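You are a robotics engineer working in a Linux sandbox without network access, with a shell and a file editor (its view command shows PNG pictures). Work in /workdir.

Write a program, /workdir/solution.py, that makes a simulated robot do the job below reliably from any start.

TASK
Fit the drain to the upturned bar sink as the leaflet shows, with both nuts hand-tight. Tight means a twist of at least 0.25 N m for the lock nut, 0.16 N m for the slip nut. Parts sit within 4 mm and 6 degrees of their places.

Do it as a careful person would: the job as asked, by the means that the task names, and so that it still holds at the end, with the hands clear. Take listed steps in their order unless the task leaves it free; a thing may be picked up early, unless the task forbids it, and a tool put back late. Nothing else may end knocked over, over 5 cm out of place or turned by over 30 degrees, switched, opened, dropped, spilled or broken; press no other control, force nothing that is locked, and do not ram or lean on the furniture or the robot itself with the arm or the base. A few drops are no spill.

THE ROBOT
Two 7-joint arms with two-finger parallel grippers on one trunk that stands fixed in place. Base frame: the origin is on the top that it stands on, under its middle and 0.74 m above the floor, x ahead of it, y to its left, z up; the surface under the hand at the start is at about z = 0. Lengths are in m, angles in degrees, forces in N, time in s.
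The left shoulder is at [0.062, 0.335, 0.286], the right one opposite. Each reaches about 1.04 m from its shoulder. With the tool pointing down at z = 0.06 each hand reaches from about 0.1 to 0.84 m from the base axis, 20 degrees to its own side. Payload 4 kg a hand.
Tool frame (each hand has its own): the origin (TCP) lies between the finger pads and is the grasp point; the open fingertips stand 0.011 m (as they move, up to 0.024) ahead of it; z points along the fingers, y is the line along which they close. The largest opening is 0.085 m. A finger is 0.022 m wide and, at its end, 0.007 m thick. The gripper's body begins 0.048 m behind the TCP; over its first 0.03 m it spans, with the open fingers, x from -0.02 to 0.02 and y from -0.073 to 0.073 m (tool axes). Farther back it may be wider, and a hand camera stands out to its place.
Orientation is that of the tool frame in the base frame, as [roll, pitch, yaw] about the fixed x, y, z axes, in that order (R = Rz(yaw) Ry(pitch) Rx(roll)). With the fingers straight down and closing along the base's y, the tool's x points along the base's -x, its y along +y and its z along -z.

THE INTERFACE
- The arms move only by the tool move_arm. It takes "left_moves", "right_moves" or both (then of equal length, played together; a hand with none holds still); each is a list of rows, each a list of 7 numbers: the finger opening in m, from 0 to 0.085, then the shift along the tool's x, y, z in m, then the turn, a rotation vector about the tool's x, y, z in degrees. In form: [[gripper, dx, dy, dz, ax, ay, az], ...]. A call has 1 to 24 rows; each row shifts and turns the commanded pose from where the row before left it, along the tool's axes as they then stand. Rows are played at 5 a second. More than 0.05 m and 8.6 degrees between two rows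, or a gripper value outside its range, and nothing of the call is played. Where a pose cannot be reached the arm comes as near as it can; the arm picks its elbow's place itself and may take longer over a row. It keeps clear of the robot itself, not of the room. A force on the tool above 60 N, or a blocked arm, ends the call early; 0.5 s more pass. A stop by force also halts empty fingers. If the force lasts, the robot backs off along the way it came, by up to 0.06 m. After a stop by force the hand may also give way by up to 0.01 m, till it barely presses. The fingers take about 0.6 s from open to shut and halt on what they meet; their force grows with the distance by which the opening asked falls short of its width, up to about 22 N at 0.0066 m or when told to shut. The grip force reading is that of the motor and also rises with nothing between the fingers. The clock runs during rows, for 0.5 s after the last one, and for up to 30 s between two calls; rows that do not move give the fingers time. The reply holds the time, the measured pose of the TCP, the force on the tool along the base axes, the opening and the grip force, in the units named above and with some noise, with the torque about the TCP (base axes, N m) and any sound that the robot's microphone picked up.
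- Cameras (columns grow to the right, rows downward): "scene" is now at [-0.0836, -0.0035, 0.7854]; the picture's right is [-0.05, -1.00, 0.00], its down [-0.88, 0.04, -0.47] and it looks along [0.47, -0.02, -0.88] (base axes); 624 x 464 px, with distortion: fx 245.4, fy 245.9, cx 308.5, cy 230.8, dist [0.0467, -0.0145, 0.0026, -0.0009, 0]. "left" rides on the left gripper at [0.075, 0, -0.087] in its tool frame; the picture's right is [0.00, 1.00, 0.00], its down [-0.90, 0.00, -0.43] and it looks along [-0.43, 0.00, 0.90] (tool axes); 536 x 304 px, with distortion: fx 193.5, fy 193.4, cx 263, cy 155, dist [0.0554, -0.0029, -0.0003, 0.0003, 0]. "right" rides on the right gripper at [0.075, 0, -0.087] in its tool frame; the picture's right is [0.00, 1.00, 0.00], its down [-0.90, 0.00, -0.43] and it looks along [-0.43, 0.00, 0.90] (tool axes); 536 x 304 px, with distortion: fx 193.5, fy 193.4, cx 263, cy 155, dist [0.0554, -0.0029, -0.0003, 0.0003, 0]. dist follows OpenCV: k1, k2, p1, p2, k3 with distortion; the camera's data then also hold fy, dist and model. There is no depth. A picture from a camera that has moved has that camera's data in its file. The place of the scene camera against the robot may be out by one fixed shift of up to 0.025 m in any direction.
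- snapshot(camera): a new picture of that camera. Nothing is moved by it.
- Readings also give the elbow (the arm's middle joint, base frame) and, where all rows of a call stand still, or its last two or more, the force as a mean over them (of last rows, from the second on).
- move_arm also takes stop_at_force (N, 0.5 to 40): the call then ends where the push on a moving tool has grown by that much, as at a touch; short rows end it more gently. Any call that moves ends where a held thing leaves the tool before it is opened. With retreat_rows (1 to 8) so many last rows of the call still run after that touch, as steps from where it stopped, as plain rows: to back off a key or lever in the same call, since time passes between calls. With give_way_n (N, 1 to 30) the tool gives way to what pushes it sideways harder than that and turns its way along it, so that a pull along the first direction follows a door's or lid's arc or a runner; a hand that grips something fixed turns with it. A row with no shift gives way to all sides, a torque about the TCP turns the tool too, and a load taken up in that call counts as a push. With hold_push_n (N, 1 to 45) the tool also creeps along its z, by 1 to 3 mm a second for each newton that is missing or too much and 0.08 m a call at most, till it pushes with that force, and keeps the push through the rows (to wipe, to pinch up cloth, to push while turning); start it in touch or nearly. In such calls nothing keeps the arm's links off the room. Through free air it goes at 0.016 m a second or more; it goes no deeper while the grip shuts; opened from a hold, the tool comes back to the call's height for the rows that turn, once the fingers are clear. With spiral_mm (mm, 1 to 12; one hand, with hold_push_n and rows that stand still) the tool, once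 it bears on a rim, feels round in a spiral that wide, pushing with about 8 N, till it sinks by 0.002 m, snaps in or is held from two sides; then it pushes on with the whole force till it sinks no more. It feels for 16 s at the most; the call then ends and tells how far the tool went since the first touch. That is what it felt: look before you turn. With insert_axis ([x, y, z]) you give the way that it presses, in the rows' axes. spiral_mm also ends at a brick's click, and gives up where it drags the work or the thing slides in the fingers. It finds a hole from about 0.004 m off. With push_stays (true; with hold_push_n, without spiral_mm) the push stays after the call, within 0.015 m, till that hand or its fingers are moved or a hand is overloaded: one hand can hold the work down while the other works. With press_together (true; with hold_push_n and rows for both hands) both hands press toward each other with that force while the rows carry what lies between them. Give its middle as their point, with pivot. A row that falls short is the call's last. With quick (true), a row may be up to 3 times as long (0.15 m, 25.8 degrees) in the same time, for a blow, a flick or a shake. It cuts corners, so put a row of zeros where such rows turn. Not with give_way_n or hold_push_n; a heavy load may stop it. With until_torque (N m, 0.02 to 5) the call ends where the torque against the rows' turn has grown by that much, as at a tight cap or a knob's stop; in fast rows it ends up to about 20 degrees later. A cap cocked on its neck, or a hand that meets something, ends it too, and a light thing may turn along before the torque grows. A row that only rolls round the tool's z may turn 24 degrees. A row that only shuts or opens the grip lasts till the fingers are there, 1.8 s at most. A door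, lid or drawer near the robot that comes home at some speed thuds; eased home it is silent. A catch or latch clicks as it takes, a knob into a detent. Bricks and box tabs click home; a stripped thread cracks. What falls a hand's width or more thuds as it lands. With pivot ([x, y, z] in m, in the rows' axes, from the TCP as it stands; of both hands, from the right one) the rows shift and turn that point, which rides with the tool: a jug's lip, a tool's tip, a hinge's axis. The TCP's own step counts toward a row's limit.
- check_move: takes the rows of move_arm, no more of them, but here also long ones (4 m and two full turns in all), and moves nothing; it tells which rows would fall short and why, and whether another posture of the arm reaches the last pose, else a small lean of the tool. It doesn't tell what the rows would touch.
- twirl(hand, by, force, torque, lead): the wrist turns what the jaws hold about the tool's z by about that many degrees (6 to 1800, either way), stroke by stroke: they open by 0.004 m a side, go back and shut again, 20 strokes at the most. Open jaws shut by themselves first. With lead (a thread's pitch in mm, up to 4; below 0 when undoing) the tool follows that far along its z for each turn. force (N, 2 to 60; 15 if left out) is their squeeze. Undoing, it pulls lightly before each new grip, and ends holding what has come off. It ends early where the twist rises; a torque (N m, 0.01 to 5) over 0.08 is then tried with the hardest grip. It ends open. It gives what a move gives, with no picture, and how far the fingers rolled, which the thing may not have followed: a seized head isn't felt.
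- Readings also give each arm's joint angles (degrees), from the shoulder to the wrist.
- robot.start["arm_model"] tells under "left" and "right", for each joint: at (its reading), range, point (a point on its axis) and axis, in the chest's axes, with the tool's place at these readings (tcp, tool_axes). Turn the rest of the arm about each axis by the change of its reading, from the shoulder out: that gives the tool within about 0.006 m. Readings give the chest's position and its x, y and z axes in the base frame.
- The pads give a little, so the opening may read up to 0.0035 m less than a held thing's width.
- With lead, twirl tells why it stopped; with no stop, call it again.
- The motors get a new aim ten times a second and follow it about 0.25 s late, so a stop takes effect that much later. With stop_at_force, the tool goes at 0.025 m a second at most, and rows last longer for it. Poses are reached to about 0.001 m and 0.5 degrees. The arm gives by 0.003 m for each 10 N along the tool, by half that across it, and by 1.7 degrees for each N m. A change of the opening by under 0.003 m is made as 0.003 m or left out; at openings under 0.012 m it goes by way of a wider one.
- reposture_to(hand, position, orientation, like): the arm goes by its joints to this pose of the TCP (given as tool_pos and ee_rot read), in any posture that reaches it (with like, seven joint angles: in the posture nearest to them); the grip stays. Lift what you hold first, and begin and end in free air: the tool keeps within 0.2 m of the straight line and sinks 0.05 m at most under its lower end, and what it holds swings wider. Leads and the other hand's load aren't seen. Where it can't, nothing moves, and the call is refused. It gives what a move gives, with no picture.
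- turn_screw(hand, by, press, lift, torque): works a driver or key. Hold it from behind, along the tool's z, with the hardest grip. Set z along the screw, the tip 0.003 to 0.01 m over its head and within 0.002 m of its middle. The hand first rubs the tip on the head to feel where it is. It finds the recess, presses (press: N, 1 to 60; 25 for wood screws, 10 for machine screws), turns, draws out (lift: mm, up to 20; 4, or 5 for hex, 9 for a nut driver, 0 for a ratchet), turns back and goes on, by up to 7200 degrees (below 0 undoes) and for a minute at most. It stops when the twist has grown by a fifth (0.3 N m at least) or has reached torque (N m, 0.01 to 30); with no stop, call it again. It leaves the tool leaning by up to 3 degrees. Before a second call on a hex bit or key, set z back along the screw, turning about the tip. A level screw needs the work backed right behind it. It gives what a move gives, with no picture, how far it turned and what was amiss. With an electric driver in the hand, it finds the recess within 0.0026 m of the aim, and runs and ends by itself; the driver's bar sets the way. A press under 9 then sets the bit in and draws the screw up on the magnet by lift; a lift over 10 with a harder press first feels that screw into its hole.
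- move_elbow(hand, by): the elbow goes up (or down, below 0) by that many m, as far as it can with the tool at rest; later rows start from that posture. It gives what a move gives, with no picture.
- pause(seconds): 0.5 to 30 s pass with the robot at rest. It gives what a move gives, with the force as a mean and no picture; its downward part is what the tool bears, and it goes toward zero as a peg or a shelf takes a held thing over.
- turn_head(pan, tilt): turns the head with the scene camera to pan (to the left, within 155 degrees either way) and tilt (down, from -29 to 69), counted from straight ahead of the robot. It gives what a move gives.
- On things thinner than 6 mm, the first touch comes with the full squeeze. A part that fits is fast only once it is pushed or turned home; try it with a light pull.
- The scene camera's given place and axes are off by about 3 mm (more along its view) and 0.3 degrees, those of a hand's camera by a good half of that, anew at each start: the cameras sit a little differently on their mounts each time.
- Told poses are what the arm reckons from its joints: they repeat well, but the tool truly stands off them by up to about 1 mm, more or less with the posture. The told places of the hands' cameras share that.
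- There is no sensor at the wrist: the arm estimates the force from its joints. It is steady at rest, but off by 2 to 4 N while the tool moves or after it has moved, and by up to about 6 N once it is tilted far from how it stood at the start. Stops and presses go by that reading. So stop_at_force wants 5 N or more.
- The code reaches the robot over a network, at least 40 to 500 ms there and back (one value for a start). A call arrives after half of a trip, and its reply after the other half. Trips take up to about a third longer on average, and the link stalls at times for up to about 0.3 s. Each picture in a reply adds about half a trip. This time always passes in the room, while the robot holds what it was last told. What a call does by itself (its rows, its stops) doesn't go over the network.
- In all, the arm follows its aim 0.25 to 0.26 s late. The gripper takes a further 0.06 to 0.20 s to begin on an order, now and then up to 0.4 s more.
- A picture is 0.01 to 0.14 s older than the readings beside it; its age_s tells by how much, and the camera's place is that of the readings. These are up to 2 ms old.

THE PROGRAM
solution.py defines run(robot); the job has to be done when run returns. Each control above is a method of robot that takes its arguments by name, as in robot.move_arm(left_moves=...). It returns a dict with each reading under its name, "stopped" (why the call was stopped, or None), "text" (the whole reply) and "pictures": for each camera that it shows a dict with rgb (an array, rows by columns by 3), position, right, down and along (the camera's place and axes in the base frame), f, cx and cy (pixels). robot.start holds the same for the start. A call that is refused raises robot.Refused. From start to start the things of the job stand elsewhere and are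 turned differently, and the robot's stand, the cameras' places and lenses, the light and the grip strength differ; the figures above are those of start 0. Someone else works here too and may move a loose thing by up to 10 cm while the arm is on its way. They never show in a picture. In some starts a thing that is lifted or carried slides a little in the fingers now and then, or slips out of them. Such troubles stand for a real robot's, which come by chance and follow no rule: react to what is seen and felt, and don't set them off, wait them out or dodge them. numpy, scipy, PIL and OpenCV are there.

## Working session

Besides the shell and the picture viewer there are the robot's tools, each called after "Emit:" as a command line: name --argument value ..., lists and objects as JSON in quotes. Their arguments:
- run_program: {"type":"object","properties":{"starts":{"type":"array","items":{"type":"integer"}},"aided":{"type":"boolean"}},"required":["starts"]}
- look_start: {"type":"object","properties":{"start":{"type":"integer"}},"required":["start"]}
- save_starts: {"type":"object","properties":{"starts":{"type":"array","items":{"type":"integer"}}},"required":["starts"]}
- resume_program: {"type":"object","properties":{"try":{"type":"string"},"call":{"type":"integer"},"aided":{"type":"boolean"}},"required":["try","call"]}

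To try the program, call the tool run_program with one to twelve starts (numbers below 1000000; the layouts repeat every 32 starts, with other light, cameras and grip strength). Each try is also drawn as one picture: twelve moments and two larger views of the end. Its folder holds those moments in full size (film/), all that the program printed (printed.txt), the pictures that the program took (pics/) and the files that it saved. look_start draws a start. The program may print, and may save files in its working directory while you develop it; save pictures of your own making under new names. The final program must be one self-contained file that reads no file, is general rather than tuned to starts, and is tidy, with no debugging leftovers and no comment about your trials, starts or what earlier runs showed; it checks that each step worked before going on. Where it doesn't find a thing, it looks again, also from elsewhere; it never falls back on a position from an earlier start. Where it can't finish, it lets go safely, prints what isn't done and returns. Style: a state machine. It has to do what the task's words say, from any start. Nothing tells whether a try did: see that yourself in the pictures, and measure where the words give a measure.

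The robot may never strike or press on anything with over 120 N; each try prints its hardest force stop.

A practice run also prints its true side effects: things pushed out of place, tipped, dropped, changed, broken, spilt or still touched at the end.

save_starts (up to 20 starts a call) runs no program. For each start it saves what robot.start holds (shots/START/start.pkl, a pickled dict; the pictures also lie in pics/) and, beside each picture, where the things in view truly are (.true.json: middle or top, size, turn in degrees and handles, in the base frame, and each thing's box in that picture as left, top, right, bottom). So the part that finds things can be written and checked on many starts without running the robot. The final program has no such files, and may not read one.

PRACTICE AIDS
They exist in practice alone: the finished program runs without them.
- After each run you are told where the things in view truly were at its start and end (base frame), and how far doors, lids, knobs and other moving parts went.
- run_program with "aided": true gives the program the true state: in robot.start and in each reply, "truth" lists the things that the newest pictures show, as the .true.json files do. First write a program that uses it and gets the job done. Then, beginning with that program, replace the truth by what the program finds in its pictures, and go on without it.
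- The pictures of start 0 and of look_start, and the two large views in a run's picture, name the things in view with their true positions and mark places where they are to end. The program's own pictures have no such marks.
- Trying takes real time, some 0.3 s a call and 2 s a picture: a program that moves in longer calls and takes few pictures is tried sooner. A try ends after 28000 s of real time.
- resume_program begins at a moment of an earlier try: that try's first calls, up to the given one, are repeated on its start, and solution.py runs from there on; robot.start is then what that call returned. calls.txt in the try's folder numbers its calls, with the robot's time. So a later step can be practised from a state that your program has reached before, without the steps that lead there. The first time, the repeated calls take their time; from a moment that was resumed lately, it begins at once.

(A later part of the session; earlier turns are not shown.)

```bash
cd /workdir; cat src/e_arm.py
```

```text
# ---------------------------------------------------------------------------- the arms

UPPER_ARM, FOREARM, WRIST = 0.421, 0.314, 0.3095
# Balls that cover the hand behind its palm, with its camera: x, y, z and radius.
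HAND_BALLS = np.array([(0.083, -0.01, -0.10, 0.026), (0.083, 0.01, -0.10, 0.026),
                       (0.06, -0.025, -0.16, 0.03), (0.06, 0.025, -0.16, 0.03),
                       (-0.035, 0, -0.103, 0.028), (0, 0, -0.11, 0.04), (0, 0, -0.16, 0.045),
                       (0, 0, -0.21, 0.045), (0, 0, -0.26, 0.045), (0, 0, -0.31, 0.05)])
SNUG, ROOMY = 0.003, 0.018      # least gap to other things at a grasp, and on the way
STANDOFF = 0.075                # from the last look at a part to the grasp


def backed(pose, by):
    return pose.moved(-by * pose.axis)


class Setback(Exception):
    """A step did not work; the job has to look how things stand and try again."""


class NoWay(Setback):
    """A hand cannot get to where it is needed. Nothing was moved."""


class Link:
    """The robot's controls and its latest readings."""

    def __init__(self, robot):
        self.robot = robot
        self.readings = robot.start

    def call(self, control, **arguments):
        try:
            reply = getattr(self.robot, control)(**arguments)
        except self.robot.Refused as refusal:
            raise Setback(f"{control} was refused: {refusal}") from refusal
        if "left_tool_pos" in reply:
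            self.readings = reply
        return reply


class Arm:
    def __init__(self, link, name):
        self.link, self.name = link, name
        self.sense = 1 if name == "right" else -1       # of the first and the last joint
        start = link.readings
        self.shoulder = np.add(start["chest position"], start["arm_model"][name]["point"][1])
        self.shoulder[:2] = start["arm_model"][name]["point"][0][:2]
        self.room = self.other = None
        self.aim = self.pose            # the commanded pose, which the rows build on
        self.jaws = WIDEST
        self.mount = np.zeros(6)
        self.calibrated = False
        self.load = self.held = None    # the part in the jaws, and its pose in the tool frame
        self.gripped = 0.0              # the opening at which the jaws closed on it

    def reading(self, name):
        return self.link.readings[f"{self.name}_{name}"]

    @property
    def pose(self):
        axes = Rotation.from_euler("xyz", self.reading("ee_rot"), degrees=True).as_matrix()
        return Pose(np.array(self.reading("tool_pos"), float), axes)

    @property
    def opening(self):
        return self.reading("opening")

    @property
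    def joints(self):
        return np.array(self.reading("joint angles"), float)

    @property
    def slant(self):
        """The lean of the tool at which the held part stands upright."""
        return np.degrees(np.arctan2(self.held.axis[0], -self.held.axis[2]))

    def picture(self):
        data = self.link.call("snapshot", camera=self.name)["pictures"][self.name]
        return Picture(data, self.mount, self.pose, self.opening)

    def links(self):
        """Cylinders that cover this arm as it stands."""
        pose, elbow = self.pose, np.array(self.reading("elbow"))
        wrist = pose.p - WRIST * pose.axis
        return [rod(self.shoulder, elbow, 0.05), rod(elbow, wrist, 0.05),
                rod(wrist, pose.outward([0.03, 0, -0.06]), 0.075)]

    # ---- planning

    def elbows(self, wrists):
        """Where the elbow is for each place of the wrist, when it is kept high."""
        reach = wrists - self.shoulder
        span = length(reach)
        cosine = (UPPER_ARM ** 2 + span ** 2 - FOREARM ** 2) / (2 * UPPER_ARM * span)
        rise = (np.arcsin(reach[..., 2] / span) + np.arccos(np.clip(cosine, -1, 1)))[..., None]
        return self.shoulder + UPPER_ARM * (np.cos(rise) * unit(reach * [1, 1, 0]) + np.sin(rise) * UP)

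    def balls(self, poses, opening=None):
        """Middles and radii of balls that cover the hand, its load and the forearm at each pose."""
        corners = gripper_blocks(self.jaws_width() if opening is None else opening)
        if self.load:
            corners += [self.held.outward(circle(r, z)) for r, z, _ in self.load.profile[1::2]]
        balls = np.vstack([np.pad(np.vstack(corners), ((0, 0), (0, 1))), HAND_BALLS])
        p, R = np.array([pose.p for pose in poses]), np.array([pose.R for pose in poses])
        wrist = p - WRIST * R[:, :, 2]
        elbow = self.elbows(wrist)
        points = np.concatenate([p[:, None] + np.einsum("nij,kj->nki", R, balls[:, :3]),
                                 np.stack([elbow, (elbow + wrist) / 2], axis=1)], axis=1)
        return points, np.append(balls[:, 3], [0.05, 0.05])

    def closes_in(self, poses):
        """Whether a path comes close to the other arm, and closer than at its start."""
        points, radii = self.balls([self.aim] + poses)
        gaps = np.min([cylinder_gap(points, *link) - radii for link in self.other.links()], axis=(0, 2))
        return gaps.min() < min(gaps[0] - 0.005, SNUG)

    def burden(self, poses, margin, opening=None, without=None, alone=False, passing=False):
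        """A cost for each tool pose: infinite out of reach or within margin of something.

        The part named by without is no obstacle; with alone, the other arm will make way.
        With a roomy margin, the hand must also keep out of all that is not known to be free."""
        p, R = np.array([pose.p for pose in poses]), np.array([pose.R for pose in poses])
        wrist = p - WRIST * R[:, :, 2]
        reach, elbow = wrist - self.shoulder, self.elbows(wrist)
        span = length(reach)
        bend = np.degrees(np.arccos(np.clip(np.sum(unit(wrist - elbow) * R[:, :, 2], axis=1), -1, 1)))
        twist = np.abs(wrap(bearing(R[:, :, 1].T) + 90 - bearing(reach.T))) * (not passing)

        points, radii = self.balls(poses, opening)
        other = [(self.other.shoulder, UP, 0.3, 0.05)] if alone else self.other.links()
        gaps = np.min(self.room.gaps(points, without, other) - radii, axis=-1)
        over_table = np.min(points[..., 2] - radii, axis=1) + Room.SINKAGE
        to_edge = np.min(self.room.inside(points) - radii, axis=1)
        to_unknown = self.room.unknown(points, radii)
        doubt = excess(0.04 - to_edge, 0.02) + excess(0.035 - to_unknown, 0.02).sum(axis=0)

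        cost = (excess(0.30 - span, 0.025) + excess(span - 0.65, 0.04) + excess(bend - 95, 12)
                + excess(35 - bend, 7) + excess(twist - 80, 35) + excess(0.03 - gaps, 0.012).sum(axis=0)
                + doubt * (5 if passing else 1))
        fits = ((span > 0.258) & (span < 0.718) & (bend < 113) & (twist < 150)
                & (np.abs(bearing(reach.T)) < 165) & (gaps.min(axis=0) > margin) & (over_table > margin)
                & (to_unknown.min(axis=0) > margin - 0.008))
        return np.where(fits, cost, np.inf)

    def jaws_width(self):
        return self.opening if self.load else self.jaws

    def polar(self, pose):
        """A pose as the wrist's bearing and distance from the shoulder, height, twist and lean."""
        reach = pose.p - WRIST * pose.axis - self.shoulder
        return np.array([bearing(reach), length(reach[:2]), pose.p[2],
                         wrap(pose.yaw - bearing(reach)), pose.lean])

    def from_polar(self, around, out, z, twist, lean):
        R = attitude(around + twist, lean)
        p = self.shoulder + out * heading(around) + WRIST * R[:, 2]
        return Pose(np.array([p[0], p[1], z]), R)

    def sweep(self, first, last, lowest):
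        """Poses between two polar poses. Those out of reach sink, but not below lowest."""
        swing = min(7, 3 / max(first[1], last[1]))
        count = 1 + int(np.max(np.abs(last - first) / (swing, 0.03, 0.04, 15, 10)))
        steps = np.linspace(first, last, count + 1)[1:]
        _, out, z, _, lean = steps.T
        ceiling = (self.shoulder[2] + np.sqrt(np.maximum(0.7 ** 2 - out ** 2, 0))
                   - WRIST * np.cos(np.radians(lean)))
        steps[:, 2] = np.minimum(z, np.maximum(ceiling, lowest))
        return [self.from_polar(*step) for step in steps]

    def routes(self, goal):
        """Ways to the goal, best first: up, round the shoulder, and down."""
        first, last = self.polar(self.aim), self.polar(goal)
        wound = self.sense * self.joints[6]
        first[3] = wound + wrap(first[3] - wound)
        high = max(first[2], last[2], 0.37)
        found = []
        for start, end, out in itertools.product(
                {min(first[2] + rise, high) for rise in (0, 0.05, 0.11, 0.2, 1)},
                {min(last[2] + rise, high) for rise in (0, 0.08, 1)}, (None, 0.19, 0.3, 0.42)):
            if out and min(start, end) < high:
                continue
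            stops = [np.array([*first[:2], start, *first[3:]]), np.array([*last[:2], end, *last[3:]])]
            if out:
                stops[1:1] = [np.array([stop[0], out, high, stop[3], 0]) for stop in stops]
            up = self.sweep(first, stops[0], first[2]) if start > first[2] else []
            across = [pose for a, b in zip(stops, stops[1:])
                      for pose in self.sweep(a, b, min(first[2], last[2]))]
            route = up + across + (self.sweep(stops[-1], last, last[2]) if end > last[2] else [])
            cost = self.crossing_cost(route[:-1], goal)
            if min(pose.p[2] for pose in across) > high - 0.001 and not (out or self.closes_in(route)):
                cost = min(cost, 1000)      # above everything on the table: the last resort
            travel = sum(length(b.p - a.p) for a, b in zip([self.aim] + route, route))
            found.append((cost + 2 * travel, route[:-1] + [goal]))
        return [route for cost, route in sorted(found, key=rating) if np.isfinite(cost)]

    def crossing_cost(self, poses, goal):
        """The cost of passing these poses; straight above the ends a snug gap will do."""
        if not poses:
            return 0.0
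        at_ends = [min(length((pose.p - end.p)[:2]) + end.apart(pose)[1] / 200
                       for end in (self.aim, goal)) < 0.02 for pose in poses]
        cost = self.burden(poses, np.where(at_ends, -0.001, ROOMY), passing=True)
        cost = np.where(at_ends & np.isfinite(cost), 0, cost)
        return cost.max() / 2 + cost.sum() / 5

    # ---- moving

    def rows(self, poses):
        steps = [b.seen_from(a) for a, b in zip([self.aim] + poses, poses)]
        return [[float(v) for v in (self.jaws, *step.p,
                                    *Rotation.from_matrix(step.R).as_rotvec(degrees=True))]
                for step in steps]

    def can_follow(self, poses):
        poses = poses[::-1][::-(-len(poses) // 24)][::-1]
        try:
            reply = self.link.call("check_move", **{f"{self.name}_moves": self.rows(poses)})
        except Setback:
            return False
        return "would fall short" not in reply["text"]

    def follow(self, poses, step=0.035, swing=8.0, **guards):
        """Play a path. Gives why it was stopped, if it was."""
        aims = []
        for a, b in zip([self.aim] + poses, poses):
            count = int(np.max(np.divide(a.apart(b), (step, swing)))) + 1
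            aims += [a.toward(b, (k + 1) / count) for k in range(count)]
        for k in range(0, len(aims), 24):
            batch = aims[k:k + 24]
            reply = self.link.call("move_arm", **{f"{self.name}_moves": self.rows(batch)}, **guards)
            far, angle = self.pose.apart(batch[-1])
            self.aim = self.pose if reply["stopped"] or far > 0.002 or angle > 1.5 else batch[-1]
            self.check_hold(reply)
            if reply["stopped"] or far > 0.012 or angle > 6:
                return reply["stopped"] or "the arm fell short"
        return None

    def go(self, poses, **pace):
        stopped = self.follow(poses, **pace)
        if stopped:
            raise Setback(f"the {self.name} arm was stopped: {stopped}")

    def settle(self, goal):
        """Go straight to a nearby pose and take out what is left of the error."""
        self.go([goal, goal], step=0.015, swing=5)
        far, angle = self.pose.apart(goal)
        if far > 0.0008 or angle > 0.8:
            self.aim = self.pose
            self.go([goal, goal])

    def route_to(self, goal, then=()):
        """A route that the arm can follow, and the poses after it; None if there is none."""
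        return next((route for route in self.routes(goal)[:3]
                     if self.can_follow(route + list(then))), None)

    def travel(self, goals, onward=lambda goal: (), opening=None):
        """Go to the first of these poses that can be got to, and be gone on from."""
        self.jaws = opening or self.jaws
        for goal in goals:
            route = self.route_to(goal, onward(goal))
            if route:
                for k in range(0, len(route), 9):
                    self.go(route[k:k + 9], step=0.03 if self.load else 0.045)
                    self.straighten()
                self.go([goal])
                return goal
        raise NoWay(f"the {self.name} hand has no way to where it is needed")

    def straighten(self):
        """Bring a strayed elbow back up, so that the arm stands as it was planned."""
        wrist = self.aim.outward(-WRIST * UP)
        around, upper = bearing(wrist - self.shoulder), self.elbows(wrist) - self.shoulder
        regular = [self.sense * around, np.degrees(np.arctan2(upper @ heading(around), upper[2])), 0]
        for _ in range(int((abs(self.joints[2]) + 15) // 35)):
            like = self.joints
            like[:3] += min(1, 35 / (abs(like[2]) + 1)) * (regular - like[:3])
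            try:
                reply = self.link.call(
                    "reposture_to", hand=self.name, position=self.aim.p.tolist(), like=like.tolist(),
                    orientation=Rotation.from_matrix(self.aim.R).as_euler("xyz", degrees=True).tolist())
            except Setback:
                return
            if reply["stopped"]:
                self.aim = self.pose
            self.check_hold(reply)

    def feel_toward(self, goal, force=8.0, step=0.005):
        """Go slowly toward a pose. Tells whether something was touched on the way."""
        stopped = self.follow([goal], step=step, stop_at_force=force)
        if stopped and "force" not in stopped:
            raise Setback(f"the {self.name} arm was stopped: {stopped}")
        return bool(stopped)

    def rise(self, by):
        self.go([self.aim.moved(max(by, 0) * UP)], step=0.02)

    def withdraw(self):
        """Leave a low spot: upward, or backward if the robot's own body is above."""
        if self.can_follow([self.aim.moved(z * UP) for z in (0.03, 0.07, 0.12)]):
            self.rise(0.04)
        else:
            self.go([self.aim.moved(0.005 * UP), backed(self.aim, STANDOFF)], step=0.02)

    def set_jaws(self, opening):
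        self.jaws = min(opening, WIDEST)
        self.follow([self.aim])

    def grasp(self, part, pose):
        """Shut the jaws on a part that has this pose."""
        self.set_jaws(0.0)
        if not -0.004 < self.opening - span(part, pose) < 0.0025:
            raise Setback(f"the jaws did not close on the {part.name}")
        held = pose.seen_from(self.pose)
        middle = held.outward(part.height / 2 * UP)
        middle[1] = np.sign(middle[1]) * WALL if pinched(part, pose) else 0.0
        axis = unit(held.axis * [1, 0, 1])
        self.held = Pose(middle - part.height / 2 * axis, frame_along(axis))
        self.load, self.gripped = part, self.opening
        self.room.lifted.add(part)

    def release(self, opening):
        self.load = None
        self.set_jaws(opening)

    def twirl(self, by, torque):
        """Screw a nut on from above. Gives how far the fingers rolled and if the twist rose."""
        before = self.joints[6]
        reply = self.link.call("twirl", hand=self.name, by=by, torque=torque, lead=1000 * PITCH)
        self.aim, self.jaws = self.pose, max(self.opening, 0.072)
        wound = self.sense * (self.joints[6] - before)
        self.go([Pose(self.aim.p, self.aim.R @ turn(share * wound * UP)) for share in (0.3, 0.6, 1)])
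        if reply["stopped"] and "twist" not in reply["stopped"]:
            raise Setback(f"the nut could not be turned: {reply['stopped']}")
        return reply["fingers rolled"], bool(reply["stopped"])

    def stroke(self, arc, width, torque):
        """Shut the jaws and swing along an arc. Gives the angle swung and if the twist rose."""
        self.set_jaws(0.0)
        if abs(self.opening - width) > 0.008:
            raise Setback("the jaws did not close on the nut")
        stopped = self.follow(arc[1:], until_torque=torque)
        if stopped and "torque" not in stopped and "twist" not in stopped:
            raise Setback(f"the nut could not be turned: {stopped}")
        return abs(wrap(self.pose.yaw - arc[0].yaw)), bool(stopped)

    def check_hold(self, reply):
        if self.load and ("left the tool" in (reply["stopped"] or "") or self.opening < 0.5 * self.gripped):
            part, self.load = self.load, None
            self.room.last_seen[part] = self.pose.outward(self.held.p)
            raise Setback(f"the {part.name} slipped out of the jaws")
```

```bash
cd /workdir; sed -n 1,330p src/g_job.py
```

```text
# ---------------------------------------------------------------------------- the job

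YAWS = range(0, 360, 15)
LEANS = range(-48, 49, 8)
MOST_SLANT = 36             # of the hand to a part that it puts on
FLAT_LEAN = 55              # of the hand at a ring that lies flat
MOST_STEPS = 60             # states entered for one part before the job is given up
LOCK_TORQUE, SLIP_TORQUE = 0.38, 0.45
STROKE, STROKE_LEAN, STROKE_OPENING = 90, 45, 0.072


def jaw_pose(base, yaw, lean, width, grip, rise=0.0022):
    """The tool pose that closes on the axis of base with the fingertips grip above it.

    Leaning fingertips cross the axis no more than rise above their low corner."""
    R, side, slope = attitude(yaw, lean), (1 if lean >= 0 else -1), np.radians(abs(lean))
    inset = min(PAD_WIDTH / 2 * np.cos(slope), rise / max(np.tan(slope), 1e-6))
    corner = grip * UP - side * inset * heading(yaw)
    return base.carrying(Pose(corner - R @ [-side * PAD_WIDTH / 2, 0, fingertip(width)], R))


def views(target, distance, leans, yaws=YAWS):
    """Tool poses whose camera looks at the target from that distance."""
    attitudes = [attitude(yaw, lean) for lean in leans for yaw in yaws]
    return [Pose(target - R @ (CAMERA + distance * CAMERA_VIEW), R) for R in attitudes]


def differ(pose, other, shift, tilt):
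    return length(pose.p - other.p) > shift or angle_between(pose.axis, other.axis) > tilt


def awkward(part, slant):
    """Whether a part that is held at this slant has to be taken anew before it is put on."""
    return (np.abs(slant) > MOST_SLANT) & (part not in RINGS)


def ring_grasps(room, part, pose, footings):
    """Pinches of a ring's wall, and a cost for each.

    Where it lies on the ground, only the corners of steeply leaning fingers catch its edges."""
    frame, poses, costs = Pose(pose.p, tipped_to(pose.axis)), [], []
    for spoke, cost in zip(SPOKES, footings):
        wall, within = frame.outward(np.outer([WALL, WALL - 0.025], heading(spoke)))
        leans = LEANS if wall[2] - room.ground(within) > 0.012 else [FLAT_LEAN] + [0] * (part is GASKET)
        for side, lean in itertools.product((-90, 90), leans):
            poses.append(jaw_pose(Pose(wall, frame.R), spoke + side, lean, part.width, 0.0, 0.0008))
            costs.append(cost + 3 * (leans is not LEANS))
    return poses, np.array(costs)


def lip_grasps(pose):
    """Pinches of the upturned shell's lip, leaning so far that the wrist can turn it over."""
    frame = Pose(pose.p, tipped_to(-pose.axis))
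    poses = [jaw_pose(Pose(frame.outward(WALL * heading(spoke)), frame.R), spoke + side, lean,
                      WALL_WIDTH, -0.007, 0.005)
             for spoke in SPOKES if abs(frame.R[2] @ heading(spoke)) < 0.2
             for side in (-90, 90) for lean in (62, 52, -52, -62)]
    return poses, np.zeros(len(poses))


def round_grasps(part, pose):
    """Grasps across a part that stands, stands on its head or lies on its side, and their costs."""
    yaws, leans, grip = YAWS, LEANS, part.grip
    if upright(pose) or part is SHELL:
        base = Pose(pose.p, tipped_to(pose.axis))
    elif pose.axis[2] < -0.7:
        base = Pose(pose.outward(part.height * UP), tipped_to(-pose.axis))
        leans, grip = (60, 50, 30, 0), 0.03 if part is TAILPIECE else 0.002
    else:
        middle = pose.outward(part.height / 2 * UP)
        base = Pose(middle, np.eye(3))
        yaws, leans, grip = bearing(pose.axis) + np.array([0, 180]), range(-50, 61, 10), -0.012
    rise = 0.0008 if part is WASHER else 0.0022       # its spigot is short
    poses = [jaw_pose(base, yaw, lean, span(part, pose), grip, rise) for yaw in yaws for lean in leans]
    return poses, np.zeros(len(poses))


class Job:
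    """The state machine. Each state is a method that gives the next state."""

    def __init__(self, robot):
        self.link = Link(robot)
        self.arms = [Arm(self.link, name) for name in HANDS]
        self.room = Room([arm.shoulder for arm in self.arms], robot.start["head pan, tilt"][0])
        for arm, other in zip(self.arms, self.arms[::-1]):
            arm.room, arm.other = self.room, other
        self.arm = self.arms[0]     # the arm at work
        self.tight = set()
        self.missed = set()         # parts that a whole search did not turn up
        self.footings = None        # how well the present ring can be pinched at each of SPOKES
        self.witness = None         # the picture in which the present part was last seen
        self.mishaps = []           # part and tool pose of each grasp that came to nothing
        self.ghosts = []            # part and place of each sighting that a closer look belied

    @property
    def undone(self):
        return [part for part in PARTS
                if part not in (self.tight if part in TIGHT_SEAT else self.room.fitted)]

    @property
    def part(self):
        return self.undone[0]

    def run(self):
        state, steps = self.survey, Counter()
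        while self.undone and state != self.finish and steps[self.part] < MOST_STEPS:
            steps[self.part] += 1
            try:
                state = state()
            except Setback as setback:
                print(f"Setback: {setback}.")
                state = self.recover
        self.finish()

    # ---- choosing an arm and a pose

    def choose(self, poses, extra=lambda arm: 0.0, arms=None, margin=ROOMY, **context):
        """Take the arm that suits one of these poses best. Gives its best poses in order."""
        options = []
        for arm in arms or self.arms:
            cost = (arm.burden(poses, margin, alone=True, **context) + extra(arm)
                    + np.array([arm.aim.apart(pose)[1] for pose in poses]) / 300)
            order = [k for k in np.argsort(cost)[:8] if np.isfinite(cost[k])]
            if order:
                options.append((cost[order[0]] + 0.5 * (arm is not self.arm), arm, order))
        if not options:
            raise NoWay("neither hand can get to where it is needed")
        _, self.arm, order = min(options, key=rating)
        places = [poses[order[0]].p, poses[order[0]].outward(-WRIST * UP)]
        if not self.park(self.arm.other, places):       # the arm at work may bar its way
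            self.park(self.arm)
            self.park(self.arm.other, places)
        return [poses[k] for k in order]

    def park(self, arm, places=()):
        """Take an arm away from the sink and the other arm's work at places. Tells if it went."""
        other = arm.other
        reaches = np.array([self.room.sink.p, other.aim.p, *places]) - other.shoulder
        bearings, spans = np.array(sorted((bearing(reach), length(reach[:2])) for reach in reaches)).T
        busy = np.vstack([other.shoulder + np.linspace(0, np.interp(a, bearings, spans) * heading(a), 6)
                          for a in [*bearings, *np.arange(bearings[0], bearings[-1], 15)]])[:, :2]

        def crowding(pose):
            wrist = pose.outward(-WRIST * UP)
            taken = np.vstack([np.linspace(arm.elbows(wrist), wrist, 4), pose.p])[:, :2]
            return excess(0.42 - length(taken[:, None] - busy).min(axis=1), 0.08).sum()

        poses = [arm.from_polar(around, out, 0.38, 0, 0)
                 for around in range(-135, 136, 15) for out in (0.17, 0.25, 0.33, 0.41)]
        cost = arm.burden(poses, ROOMY, alone=True) + [
            crowding(pose) + length(pose.p - arm.shoulder) + length(pose.p - arm.aim.p) for pose in poses]
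        if arm.aim.p[2] < 0.35 or crowding(arm.aim) > cost.min() + 0.3:
            try:
                arm.travel([poses[k] for k in np.argsort(cost)[:5]])
            except NoWay:
                return False
        return True

    def look(self, target, distance, leans=(25, 10, 0), arms=None, yaws=YAWS):
        """A picture of the target from a hand's camera, at that distance if there is room."""
        poses = [pose for more in (0, 0.07, 0.2) for pose in views(target, distance + more, leans, yaws)]
        costs = [self.room.behind_sink(target + circle(0.04, 0), eye).sum()
                 + 120 * (length(eye - target) - distance) for eye in (pose.outward(CAMERA) for pose in poses)]
        goals = self.choose(poses, lambda arm: costs, arms, opening=WIDEST)
        if not self.arm.calibrated:
            self.calibrate()
        self.arm.travel(goals, opening=WIDEST)
        picture = self.arm.picture()
        self.room.note(picture)
        return picture

    def calibrate(self):
        """Look at the sink's pads from three sides, to learn how the hand's camera sits."""
        arm, room, seen = self.arm, self.room, []
        outward = bearing(room.sink.p - arm.shoulder)
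        for side in (-80, 0, 80):
            poses = views(room.sink.p, max(0.24, room.stack_top() + 0.03), (25, 12, 0),
                          outward + side + np.array([0, -20, 20]))
            cost = arm.burden(poses, ROOMY, WIDEST)
            if np.isfinite(cost.min()):
                arm.travel([poses[k] for k in np.argsort(cost)[:3]], opening=WIDEST)
                picture = arm.picture()
                room.note(picture)
                if locate_sink(room, picture):
                    outline = pad_outline(room.sink, picture.camera.p, room.stack(), 0.002)
                    seen.append((picture, picture.edges(outline, room.sink, "dark", 1.5)))
        if seen:
            arm.mount = calibrate(room, seen)
        arm.calibrated = True

    def find_sink(self, picture, held=()):
        if not locate_sink(self.room, picture, held):
            raise Setback("the sink does not show under the hand")

    def scene_picture(self, pan=None):
        if pan is not None:
            self.link.call("turn_head", pan=float(np.clip(pan, -100, 100)), tilt=60.0)
            self.room.pan = self.link.readings["head pan, tilt"][0]
        return Picture(self.link.call("snapshot", camera="scene")["pictures"]["scene"], np.zeros(6))

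    def note_waiting(self, picture):
        """Update where the later parts are, as far as a hand's picture shows them."""
        room = self.room
        for part in self.undone[1:]:
            if part in room.fitted:
                continue
            known = room.loose.get(part)
            pose = known and sight(room, picture, part, known.p, 0.04)
            pose = pose or sight(room, picture, part, picture.camera.p, 0.45)
            if pose:
                room.loose[part], room.last_seen[part] = pose, pose.p
            elif known and picture.shows_table(known.outward(part.cloud)):
                del room.loose[part]
        room.note(picture)

    # ---- the states

    def survey(self):
        """Find the sink and the parts, with the arms out of the way."""
        pictures = itertools.chain((self.scene_picture(pan) for pan in (None, 0, -35, 35)),
                                   (arm.picture() for arm in self.arms))
        picture = next((p for p in pictures if locate_sink(self.room, p)), None)
        if picture is None:
            print("The sink is nowhere to be seen.")
            return self.finish
        self.room.note(picture)
        for arm in sorted(self.arms, key=lambda arm: length(arm.aim.p - arm.shoulder)):
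            self.park(arm)
        pictures = (picture, self.scene_picture())
        self.room.note(pictures[1])
        for part in PARTS:
            match, pose = max((best_match(self.room, picture, part) for picture in pictures),
                              key=rating)
            if match > FAR_MATCH:
                self.room.loose[part], self.room.last_seen[part] = pose, pose.p
        return self.find

    def leads(self, part):
        """Places at which to look for a part, the likely ones first."""
        room, shun = self.room, []
        near = room.last_seen.get(part, room.sink.p)
        if part in room.last_seen:
            yield near
            shun.append(near)
        for pan in (None, bearing(near), bearing(near) - 45, bearing(near) + 45):
            for arm in (self.arm, self.arm.other):
                self.park(arm, [near])
            pose = sight(room, self.scene_picture(pan), part, effort=1 if pan is None else 2, shun=shun)
            if pose:
                yield pose.p
                shun.append(pose.p)
        places = room.cells[6::14, 6::14].reshape(-1, 3)
        places = places[(room.inside(places) > 0.03) & (room.beside_sink(places) > 0)]
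        yield from [room.sink.p, *places[np.argsort(length(places - near))]]

    def search(self, picture, near, reach, witness=None):
        """Search a hand's picture thoroughly for the present part. Gives match and pose."""
        ghosts = [place for part, place in self.ghosts if part is self.part]
        shun = [place for place in ghosts if sum(length(np.array(ghosts) - place) < 0.02) > 1]
        return best_match(self.room, picture, self.part, near, reach, 3, shun, witness)

    def spot(self, picture, near, reach):
        """Note the present part if it shows in a picture; on the sink, that takes a second one."""
        part, room = self.part, self.room
        match, pose = self.search(picture, near, reach)
        if match > CLOSE_MATCH and on_sink(pose):
            room.loose[part], witness = pose, picture
            try:
                picture = self.look(pose.p, 0.29, yaws=witness.hand.yaw + np.arange(60, 301, 15))
            finally:
                del room.loose[part]
            match, pose = self.search(picture, pose.p, 0.2, witness)
        if match < CLOSE_MATCH:
            return None
        self.note_found(picture, pose)
        self.note_waiting(picture)
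        return pose

    def find(self):
        """Get a close look at the next part."""
        part, room = self.part, self.room
        room.loose.pop(part, None)
        for lead in self.leads(part):
            over_sink = room.beside_sink(lead * [1, 1, 0]) < 0
            target = np.array([*lead[:2], min(lead[2], room.stack_top()) if over_sink else 0.0])
            with suppress(NoWay):
                picture = self.look(target, 0.29)
                if over_sink:
                    locate_sink(room, picture)
                if self.spot(picture, target, 0.22):
                    return self.fetch
        print(f"The {part.name} is nowhere to be seen.")
        if part in self.missed:
            return self.finish
        self.missed.add(part)
        self.ghosts.clear()
        return self.check

    def note_found(self, picture, pose):
        room = self.room
        room.loose = {part: at for part, at in room.loose.items() if length(at.p - pose.p) > 0.025}
        room.loose[self.part], room.last_seen[self.part] = pose, pose.p
        self.witness = picture
        if self.part in RINGS and picture.opening > 0.06:
            self.footings = footing(picture, pose)

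    def look_again(self, picture, sure, enough):
        """The present part's pose from closer by, or None. A match under sure starts a search."""
        part, before = self.part, self.room.loose[self.part]
        match, pose = fit_resting(self.room, picture, part, before)
        if match < sure:
            better, other = self.search(picture, before.p, 0.15, self.witness)
            if better > max(match + 0.05, CLOSE_MATCH):
                match, pose = better, other
        if match < enough:
            self.ghosts.append((part, before.p))
            return None
        self.note_found(picture, pose)
        return pose

    def hidden(self, hand):
        """Whether the sink hides the present part from the camera of a hand at this pose."""
        points = self.room.loose[self.part].outward(self.part.cloud[::5])
        return self.room.behind_sink(points, hand.outward(CAMERA)).mean() > 0.3

    def grasps(self, opening):
        """Choose an arm for the present part. Gives grasps after which it reaches the outlet."""
        part, pose = self.part, self.room.loose[self.part]
        poses, costs = (ring_grasps(self.room, part, pose, self.footings) if part in RINGS
                        else lip_grasps(pose) if pinched(part, pose) else round_grasps(part, pose))
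```

```bash
cd /workdir; sed -n 331,670p src/g_job.py
```

```text
        held = np.array([pose.axis @ grasp.R for grasp in poses])
        slants = np.round(np.degrees(np.arctan2(held[:, 0], -held[:, 2])))
        costs += [sum(6 * np.all(np.less(grasp.apart(failed), (0.03, 25)))
                      for thing, failed in self.mishaps if thing is part) for grasp in poses]
        costs += [10 * self.hidden(grasp) for grasp in poses]
        if upright(pose):
            costs += excess(np.abs(slants), 11 if part in RINGS + (WASHER,) else 18)
            costs += 8 * awkward(part, slants)
        else:
            costs += excess(np.abs(slants) - 45, 15)
        above = self.room.on_outlet(self.room.stack_top() + 0.03)

        def extra(arm):
            def burden(poses):
                return arm.burden(poses, SNUG, opening, part, alone=True)

            onward = {slant: burden([jaw_pose(above, yaw, slant, part.width, part.grip)
                                     for yaw in YAWS]).min() for slant in set(slants)}
            return (costs + burden([backed(grasp, STANDOFF) for grasp in poses]) / 3
                    + [min(onward[slant], 30) * upright(pose) for slant in slants])

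        return self.choose(poses, extra, margin=SNUG, opening=opening, without=part)

    def pick(self):
        """Take the present part, with one look from just behind the grasp and one from there."""
        part, room = self.part, self.room
        pose = room.loose[part]
        opening = 0.032 if pinched(part, pose) else min(span(part, pose) + 0.022, WIDEST)
        goals = [backed(grasp, STANDOFF) for grasp in self.grasps(opening)]
        arm = self.arm
        if not arm.calibrated:
            self.calibrate()
        self.mishaps.append((part, backed(goals[0], -STANDOFF)))
        goal = arm.travel(goals, lambda goal: [backed(goal, -STANDOFF)], opening=WIDEST)
        self.mishaps[-1] = (part, backed(goal, -STANDOFF))
        picture = arm.picture()
        self.note_waiting(picture)
        seen = self.look_again(picture, 0.78 if upright(pose) else 0.9, CLOSE_MATCH)
        if seen is None:
            return self.find
        if differ(seen, pose, 0.006, 8):
            self.mishaps.pop()
            return self.pick
        self.reach_round(seen, backed(goal, -STANDOFF).moved(seen.p - pose.p), opening)
        there = seen if self.hidden(arm.pose) else self.look_again(arm.picture(), 0.55, 0.4)
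        if there is None or differ(there, seen, 0.005, 12):
            arm.go([goal], step=0.015)
            return self.pick if there else self.find
        arm.grasp(part, seen)
        self.mishaps.pop()
        del room.loose[part]
        on_drain = room.on_drain(part, seen)
        if not on_drain:
            arm.withdraw()
        elif arm.feel_toward(arm.aim.moved(max(room.stack_top() + 0.015 - seen.p[2], 0.01) * UP), 12):
            arm.release(opening)
            raise Setback(f"the {part.name} does not come off the drain")
        return self.set_aside if awkward(part, arm.slant) or (on_drain and part in PERCHED) else self.place

    def reach_round(self, pose, grasp, opening):
        """Feel the way to a grasp. At a ring the fingertips go on down, past it or to the ground."""
        arm, part = self.arm, self.part
        arm.jaws = opening
        arm.settle(backed(grasp, STANDOFF - 0.02))
        touched = arm.feel_toward(grasp, force=10)
        if touched and length(arm.pose.p - grasp.p) > 0.007:
            arm.go([backed(grasp, STANDOFF)], step=0.015)
            raise Setback(f"the fingers met something on the way to the {part.name}")
        if part in RINGS:
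            if touched or arm.feel_toward(grasp.moved(-0.007 * pose.axis), force=7, step=0.002):
                arm.go([arm.aim.moved(-0.0028 * UP)])
        elif touched:
            arm.rise(0.002)
        else:
            arm.settle(grasp)

    def set_aside(self):
        """Put the part down to take it anew; see meanwhile to what it was to rest on."""
        self.put_down()
        return self.check if self.part in PERCHED else self.find

    def put_down(self):
        """Put the held part on a clear spot of the table, as nearly upright as the hand can."""
        arm, part, poses, costs = self.arm, self.arm.load, [], []
        leans = {np.clip(arm.slant, -most, most) for most in (75, 65, 57, 50, 40, 20)}
        for spot, lean, yaw, gap in itertools.product(
                self.room.clearings(arm.aim.p)[:24:3], leans, range(0, 360, 30), (0.002, 0.012)):
            R = attitude(yaw, lean)
            poses.append(Pose(lying(part, spot, R @ arm.held.axis).p + gap * UP - R @ arm.held.p, R))
            costs.append(abs(arm.slant - lean) / 2 + 100 * gap + 3 * length(spot - arm.aim.p))
        goals = self.choose(poses, lambda arm: np.array(costs), [arm], SNUG)
        above = arm.travel([goal.moved(0.04 * UP) for goal in goals],
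                           lambda goal: [backed(goal.moved(-0.04 * UP), by) for by in (0, STANDOFF)])
        arm.feel_toward(above.moved(-0.041 * UP), force=6)
        self.room.loose[part] = arm.pose.carrying(arm.held)
        self.room.last_seen[part] = self.room.loose[part].p
        arm.release(arm.opening + 0.024)
        arm.go([backed(arm.aim, STANDOFF)], step=0.015)

    def over_outlet(self, yaw, z):
        """The tool pose that holds the part upright on the outlet's axis, its foot at z."""
        R = attitude(yaw, self.arm.slant)
        return Pose(self.room.on_outlet(z).p - R @ self.arm.held.p, R)

    def release_height(self, yaw):
        """How far down the held part can be taken before the hand would meet the drain."""
        part, level = self.part, self.over_outlet(yaw, 0.0)
        if part in RINGS:
            return 0.159 - level.outward(gripper_blocks(part.width)[0])[:, 2].min()
        palm = level.outward([[-0.02, 0, PALM], [0.02, 0, PALM]])[:, 2].min()
        return max(part.seat, self.room.stack_top() + 0.005 - palm)

    def line_up(self, yaw, z):
        """Bring the held part over the outlet, as the hand's camera shows them both."""
        arm = self.arm
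        for _ in range(4):
            picture = arm.picture()
            arm.held = fit_held(picture, self.part, arm.held)
            self.find_sink(picture, [(self.part, arm.pose.carrying(arm.held))])
            goal = self.over_outlet(yaw, z)
            if length((goal.p - arm.pose.p)[:2]) < 0.008 and arm.pose.apart(goal)[1] < 3:
                return
            arm.settle(goal)

    def place(self):
        """Lower the held part onto the outlet and let it go."""
        arm, part = self.arm, self.part
        hover = self.room.stack_top() + 0.025
        goals = self.choose([self.over_outlet(yaw, hover) for yaw in YAWS], arms=[arm], margin=SNUG)
        yaw = arm.travel(goals, lambda goal: [self.over_outlet(goal.yaw, self.release_height(goal.yaw))]).yaw
        for shift in [np.zeros(3), *circle(0.0012, 0, 4), *circle(0.0022, 0, 6)]:
            self.line_up(yaw, hover)
            lowest = self.release_height(yaw)
            arm.settle(self.over_outlet(yaw, hover - 0.016).moved(shift))
            press = 0.004 * (lowest == part.seat)
            arm.feel_toward(self.over_outlet(yaw, lowest - press).moved(shift), force=7, step=0.003)
            if arm.pose.outward(arm.held.p)[2] < lowest + 0.004:
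                self.room.last_seen[part] = self.room.on_outlet(part.seat).p
                arm.release(0.017 if part in RINGS else arm.opening + 0.014)
                self.lift_clear(part.seat + part.height)
                return self.check
            arm.go([self.over_outlet(yaw, hover - 0.01)], step=0.01)
        print(f"The {part.name} does not go on as it is held.")
        return self.set_aside

    def lift_clear(self, top=0.0):
        tips = self.arm.aim.outward(np.vstack(gripper_blocks(self.arm.jaws)[:2]))[:, 2].min()
        self.arm.rise(max(self.room.stack_top(), top) + 0.025 - tips)

    def check(self):
        """See whether the present part sits in its place, and whether the one before still does."""
        part, room = self.part, self.room
        room.loose.pop(part, None)
        room.fitted[part] = part.seat       # so that the hand keeps clear of it
        try:
            picture = self.look(room.on_outlet(part.seat).p, 0.22, (-22, -12))
        finally:
            del room.fitted[part]
        locate_sink(room, picture)
        pose = fit_seated(room, picture, part)
        if pose:
            self.note_found(picture, pose)
        pose = pose or self.spot(picture, room.sink.p, 0.15)
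        if pose and seated(room, part, pose):
            del room.loose[part]
            room.fitted[part] = part.seat
            return self.next_step()
        print(f"The {part.name} is not in its place.")
        if part in PERCHED and not (pose and room.on_drain(part, pose)):
            below = PARTS[PARTS.index(part) - 1]
            there = fit_seated(room, picture, below)
            if there is None or not seated(room, below, there):
                del room.fitted[below]
                room.last_seen[below] = room.on_outlet(below.seat).p
                return self.check
        return self.fetch if pose else self.find

    def next_step(self):
        if self.part not in self.room.fitted:
            return self.find
        return self.tighten_lock_nut if self.part is LOCK_NUT else self.tighten_slip_nut

    def fetch(self):
        """Choose how to deal with the present part where it was found."""
        part, pose = self.part, self.room.loose[self.part]
        round_outlet = length((pose.p - self.room.sink.p)[:2]) < 0.021 and pose.p[2] < OUTLET_TOP
        return self.press_ring if part in RINGS and round_outlet else self.pick

    def press_ring(self):
        """Press the high side of a cocked ring down the outlet's cone, with the fingers shut."""
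        part, room = self.part, self.room
        ring = room.loose.pop(part)
        spoke = bearing(-ring.axis)
        high = ring.p + tipped_to(ring.axis) @ ((WALL + 0.007) * heading(spoke))
        low = room.on_outlet(part.seat - 0.002).p + (WALL + 0.007) * heading(spoke)

        def path(yaw):
            return [Pose(point + fingertip(0) * UP, attitude(yaw))
                    for point in (np.array([*high[:2], OUTLET_TOP + 0.02]), high + 0.012 * UP, low)]

        goals = self.choose([path(spoke + side)[0] for side in (0, 180)], margin=SNUG, opening=0.002)
        yaw = self.arm.travel(goals, lambda goal: path(goal.yaw), opening=0.002).yaw
        for pose in path(yaw)[1:]:
            if self.arm.feel_toward(pose, force=12):
                break
        self.lift_clear()
        return self.check

    def run_down(self, rolled):
        """Note that the present nut was turned. Tells whether it may be right down by now."""
        nut, fitted = self.part, self.room.fitted
        fitted[nut] = max(fitted[nut] - PITCH * rolled / 360, TIGHT_SEAT[nut])
        return fitted[nut] < TIGHT_SEAT[nut] + 0.003

    def tighten_lock_nut(self):
        """Run the lock nut down from above, a turn at a time, till it is tight."""
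        room, tight = self.room, TIGHT_SEAT[LOCK_NUT]

        def grip_at(yaw, lift=0.0):
            z = max(room.fitted[LOCK_NUT] + 0.0028, tight + 0.0042)
            return jaw_pose(room.on_outlet(z + lift), yaw, 0, LOCK_NUT.width, 0)

        goals = self.choose([grip_at(yaw, 0.04) for yaw in YAWS], margin=SNUG, opening=0.075,
                            extra=lambda arm: [abs(wrap(yaw - bearing(room.sink.p - arm.shoulder))) / 40
                                               for yaw in YAWS])
        arm = self.arm
        yaw = arm.travel(goals, lambda goal: [grip_at(goal.yaw)], opening=0.075).yaw
        for _ in range(8):
            self.find_sink(arm.picture())
            arm.settle(grip_at(yaw, min(max(arm.pose.p[2] - grip_at(yaw).p[2], 0), 0.02)))
            if arm.feel_toward(grip_at(yaw), force=10):
                raise Setback("the fingers met something on the way to the lock nut")
            rolled, stopped = arm.twirl(360, LOCK_TORQUE)
            if self.run_down(rolled) and stopped:
                self.lift_clear()
                self.tight.add(LOCK_NUT)
                return self.find
        del room.fitted[LOCK_NUT]
        raise Setback("the lock nut does not come tight")

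    def stroke_arc(self, first, lean):
        base = self.room.on_outlet(max(self.room.fitted[SLIP_NUT] - 0.002, TIGHT_SEAT[SLIP_NUT]))
        return [jaw_pose(base, yaw, lean, SLIP_NUT.width, 0.0025)
                for yaw in np.linspace(first, first - STROKE, 13)]

    def tighten_slip_nut(self):
        """Turn the slip nut by strokes from the side, as the tailpiece stands in the way above."""
        arcs = [self.stroke_arc(yaw, lean) for yaw in YAWS for lean in (STROKE_LEAN, -STROKE_LEAN)]

        def ways_in(arms=None):
            return self.choose([backed(arc[0], 0.06) for arc in arcs], arms=arms, margin=SNUG,
                               opening=STROKE_OPENING, extra=lambda arm: [
                                   arm.burden(arc, 0.0, STROKE_OPENING, SLIP_NUT, True).max()
                                   for arc in arcs])

        ways_in()
        arm = self.arm
        self.find_sink(self.look(self.room.sink.p, 0.32, (0, -12, -22), [arm]))
        start = arm.travel(ways_in([arm]), lambda goal: self.stroke_arc(goal.yaw, goal.lean),
                           opening=STROKE_OPENING)
        arm.settle(backed(self.stroke_arc(start.yaw, start.lean)[0], 0.05))
        if arm.feel_toward(self.stroke_arc(start.yaw, start.lean)[0], force=10):
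            raise Setback("the fingers met something on the way to the slip nut")
        stops = 0
        for _ in range(26):
            arc = self.stroke_arc(start.yaw, start.lean)
            arm.settle(arc[0])
            rolled, stopped = arm.stroke(arc, SLIP_NUT.width, SLIP_TORQUE)
            arm.set_jaws(STROKE_OPENING)
            # The torque reading drifts over a long swing, so only a prompt stop counts.
            stops = stops + 1 if self.run_down(rolled) and stopped and rolled < 40 else 0
            if stops == 2:
                arm.go([backed(arm.aim, 0.06)], step=0.015)
                self.tight.add(SLIP_NUT)
                return self.finish
            arm.go([pose for pose in arc[::-1] if wrap(pose.yaw - arm.aim.yaw) > -1] or arc[:1])
        del room.fitted[SLIP_NUT]
        raise Setback("the slip nut does not come tight")

    def free_hand(self):
        """Open the hand a little if it carries nothing, and draw it back from the work."""
        arm = self.arm
        arm.aim = arm.pose
        if not arm.load:
            arm.set_jaws(max(arm.opening + 0.008, arm.jaws))
        if self.at_drain():
            self.lift_clear()
        elif arm.aim.p[2] < 0.1:
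            arm.withdraw()

    def at_drain(self):
        return length((self.arm.aim.p - self.room.sink.p)[:2]) < 0.1

    def recover(self):
        """Free the hand after a setback, and go on from how things stand."""
        part, room = self.part, self.room
        if not room.last_seen:
            return self.survey
        with suppress(Setback):
            self.free_hand()
        if self.arm.load:
            return self.set_aside
        if part in room.fitted and room.fitted[part] < part.seat - 0.001:       # on its thread
            return self.next_step()
        return self.check if self.at_drain() or part in room.fitted else self.find

    def let_go(self):
        """Put down what the hand holds: on a clear spot, or else straight below."""
        arm = self.arm
        with suppress(Setback):
            if arm.load:
                self.put_down()
        if arm.load:
            with suppress(Setback):
                arm.feel_toward(arm.aim.moved(-arm.pose.outward(arm.held.p)[2] * UP), force=6)
            arm.release(arm.opening + 0.014)
        self.free_hand()

    def finish(self):
        """Take the hands away and say how things stand."""
        if self.room.sink:
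            with suppress(Setback):
                self.let_go()
            for arm in (self.arm, self.arm.other, self.arm):
                with suppress(Setback):
                    self.park(arm)
        for part in self.undone:
            print(f"Not done: the {part.name} is not {'tight' if part in self.room.fitted else 'fitted'}.")
        if not self.undone:
            print("The drain is fitted and both nuts are tight.")


def run(robot):
    Job(robot).run()
```

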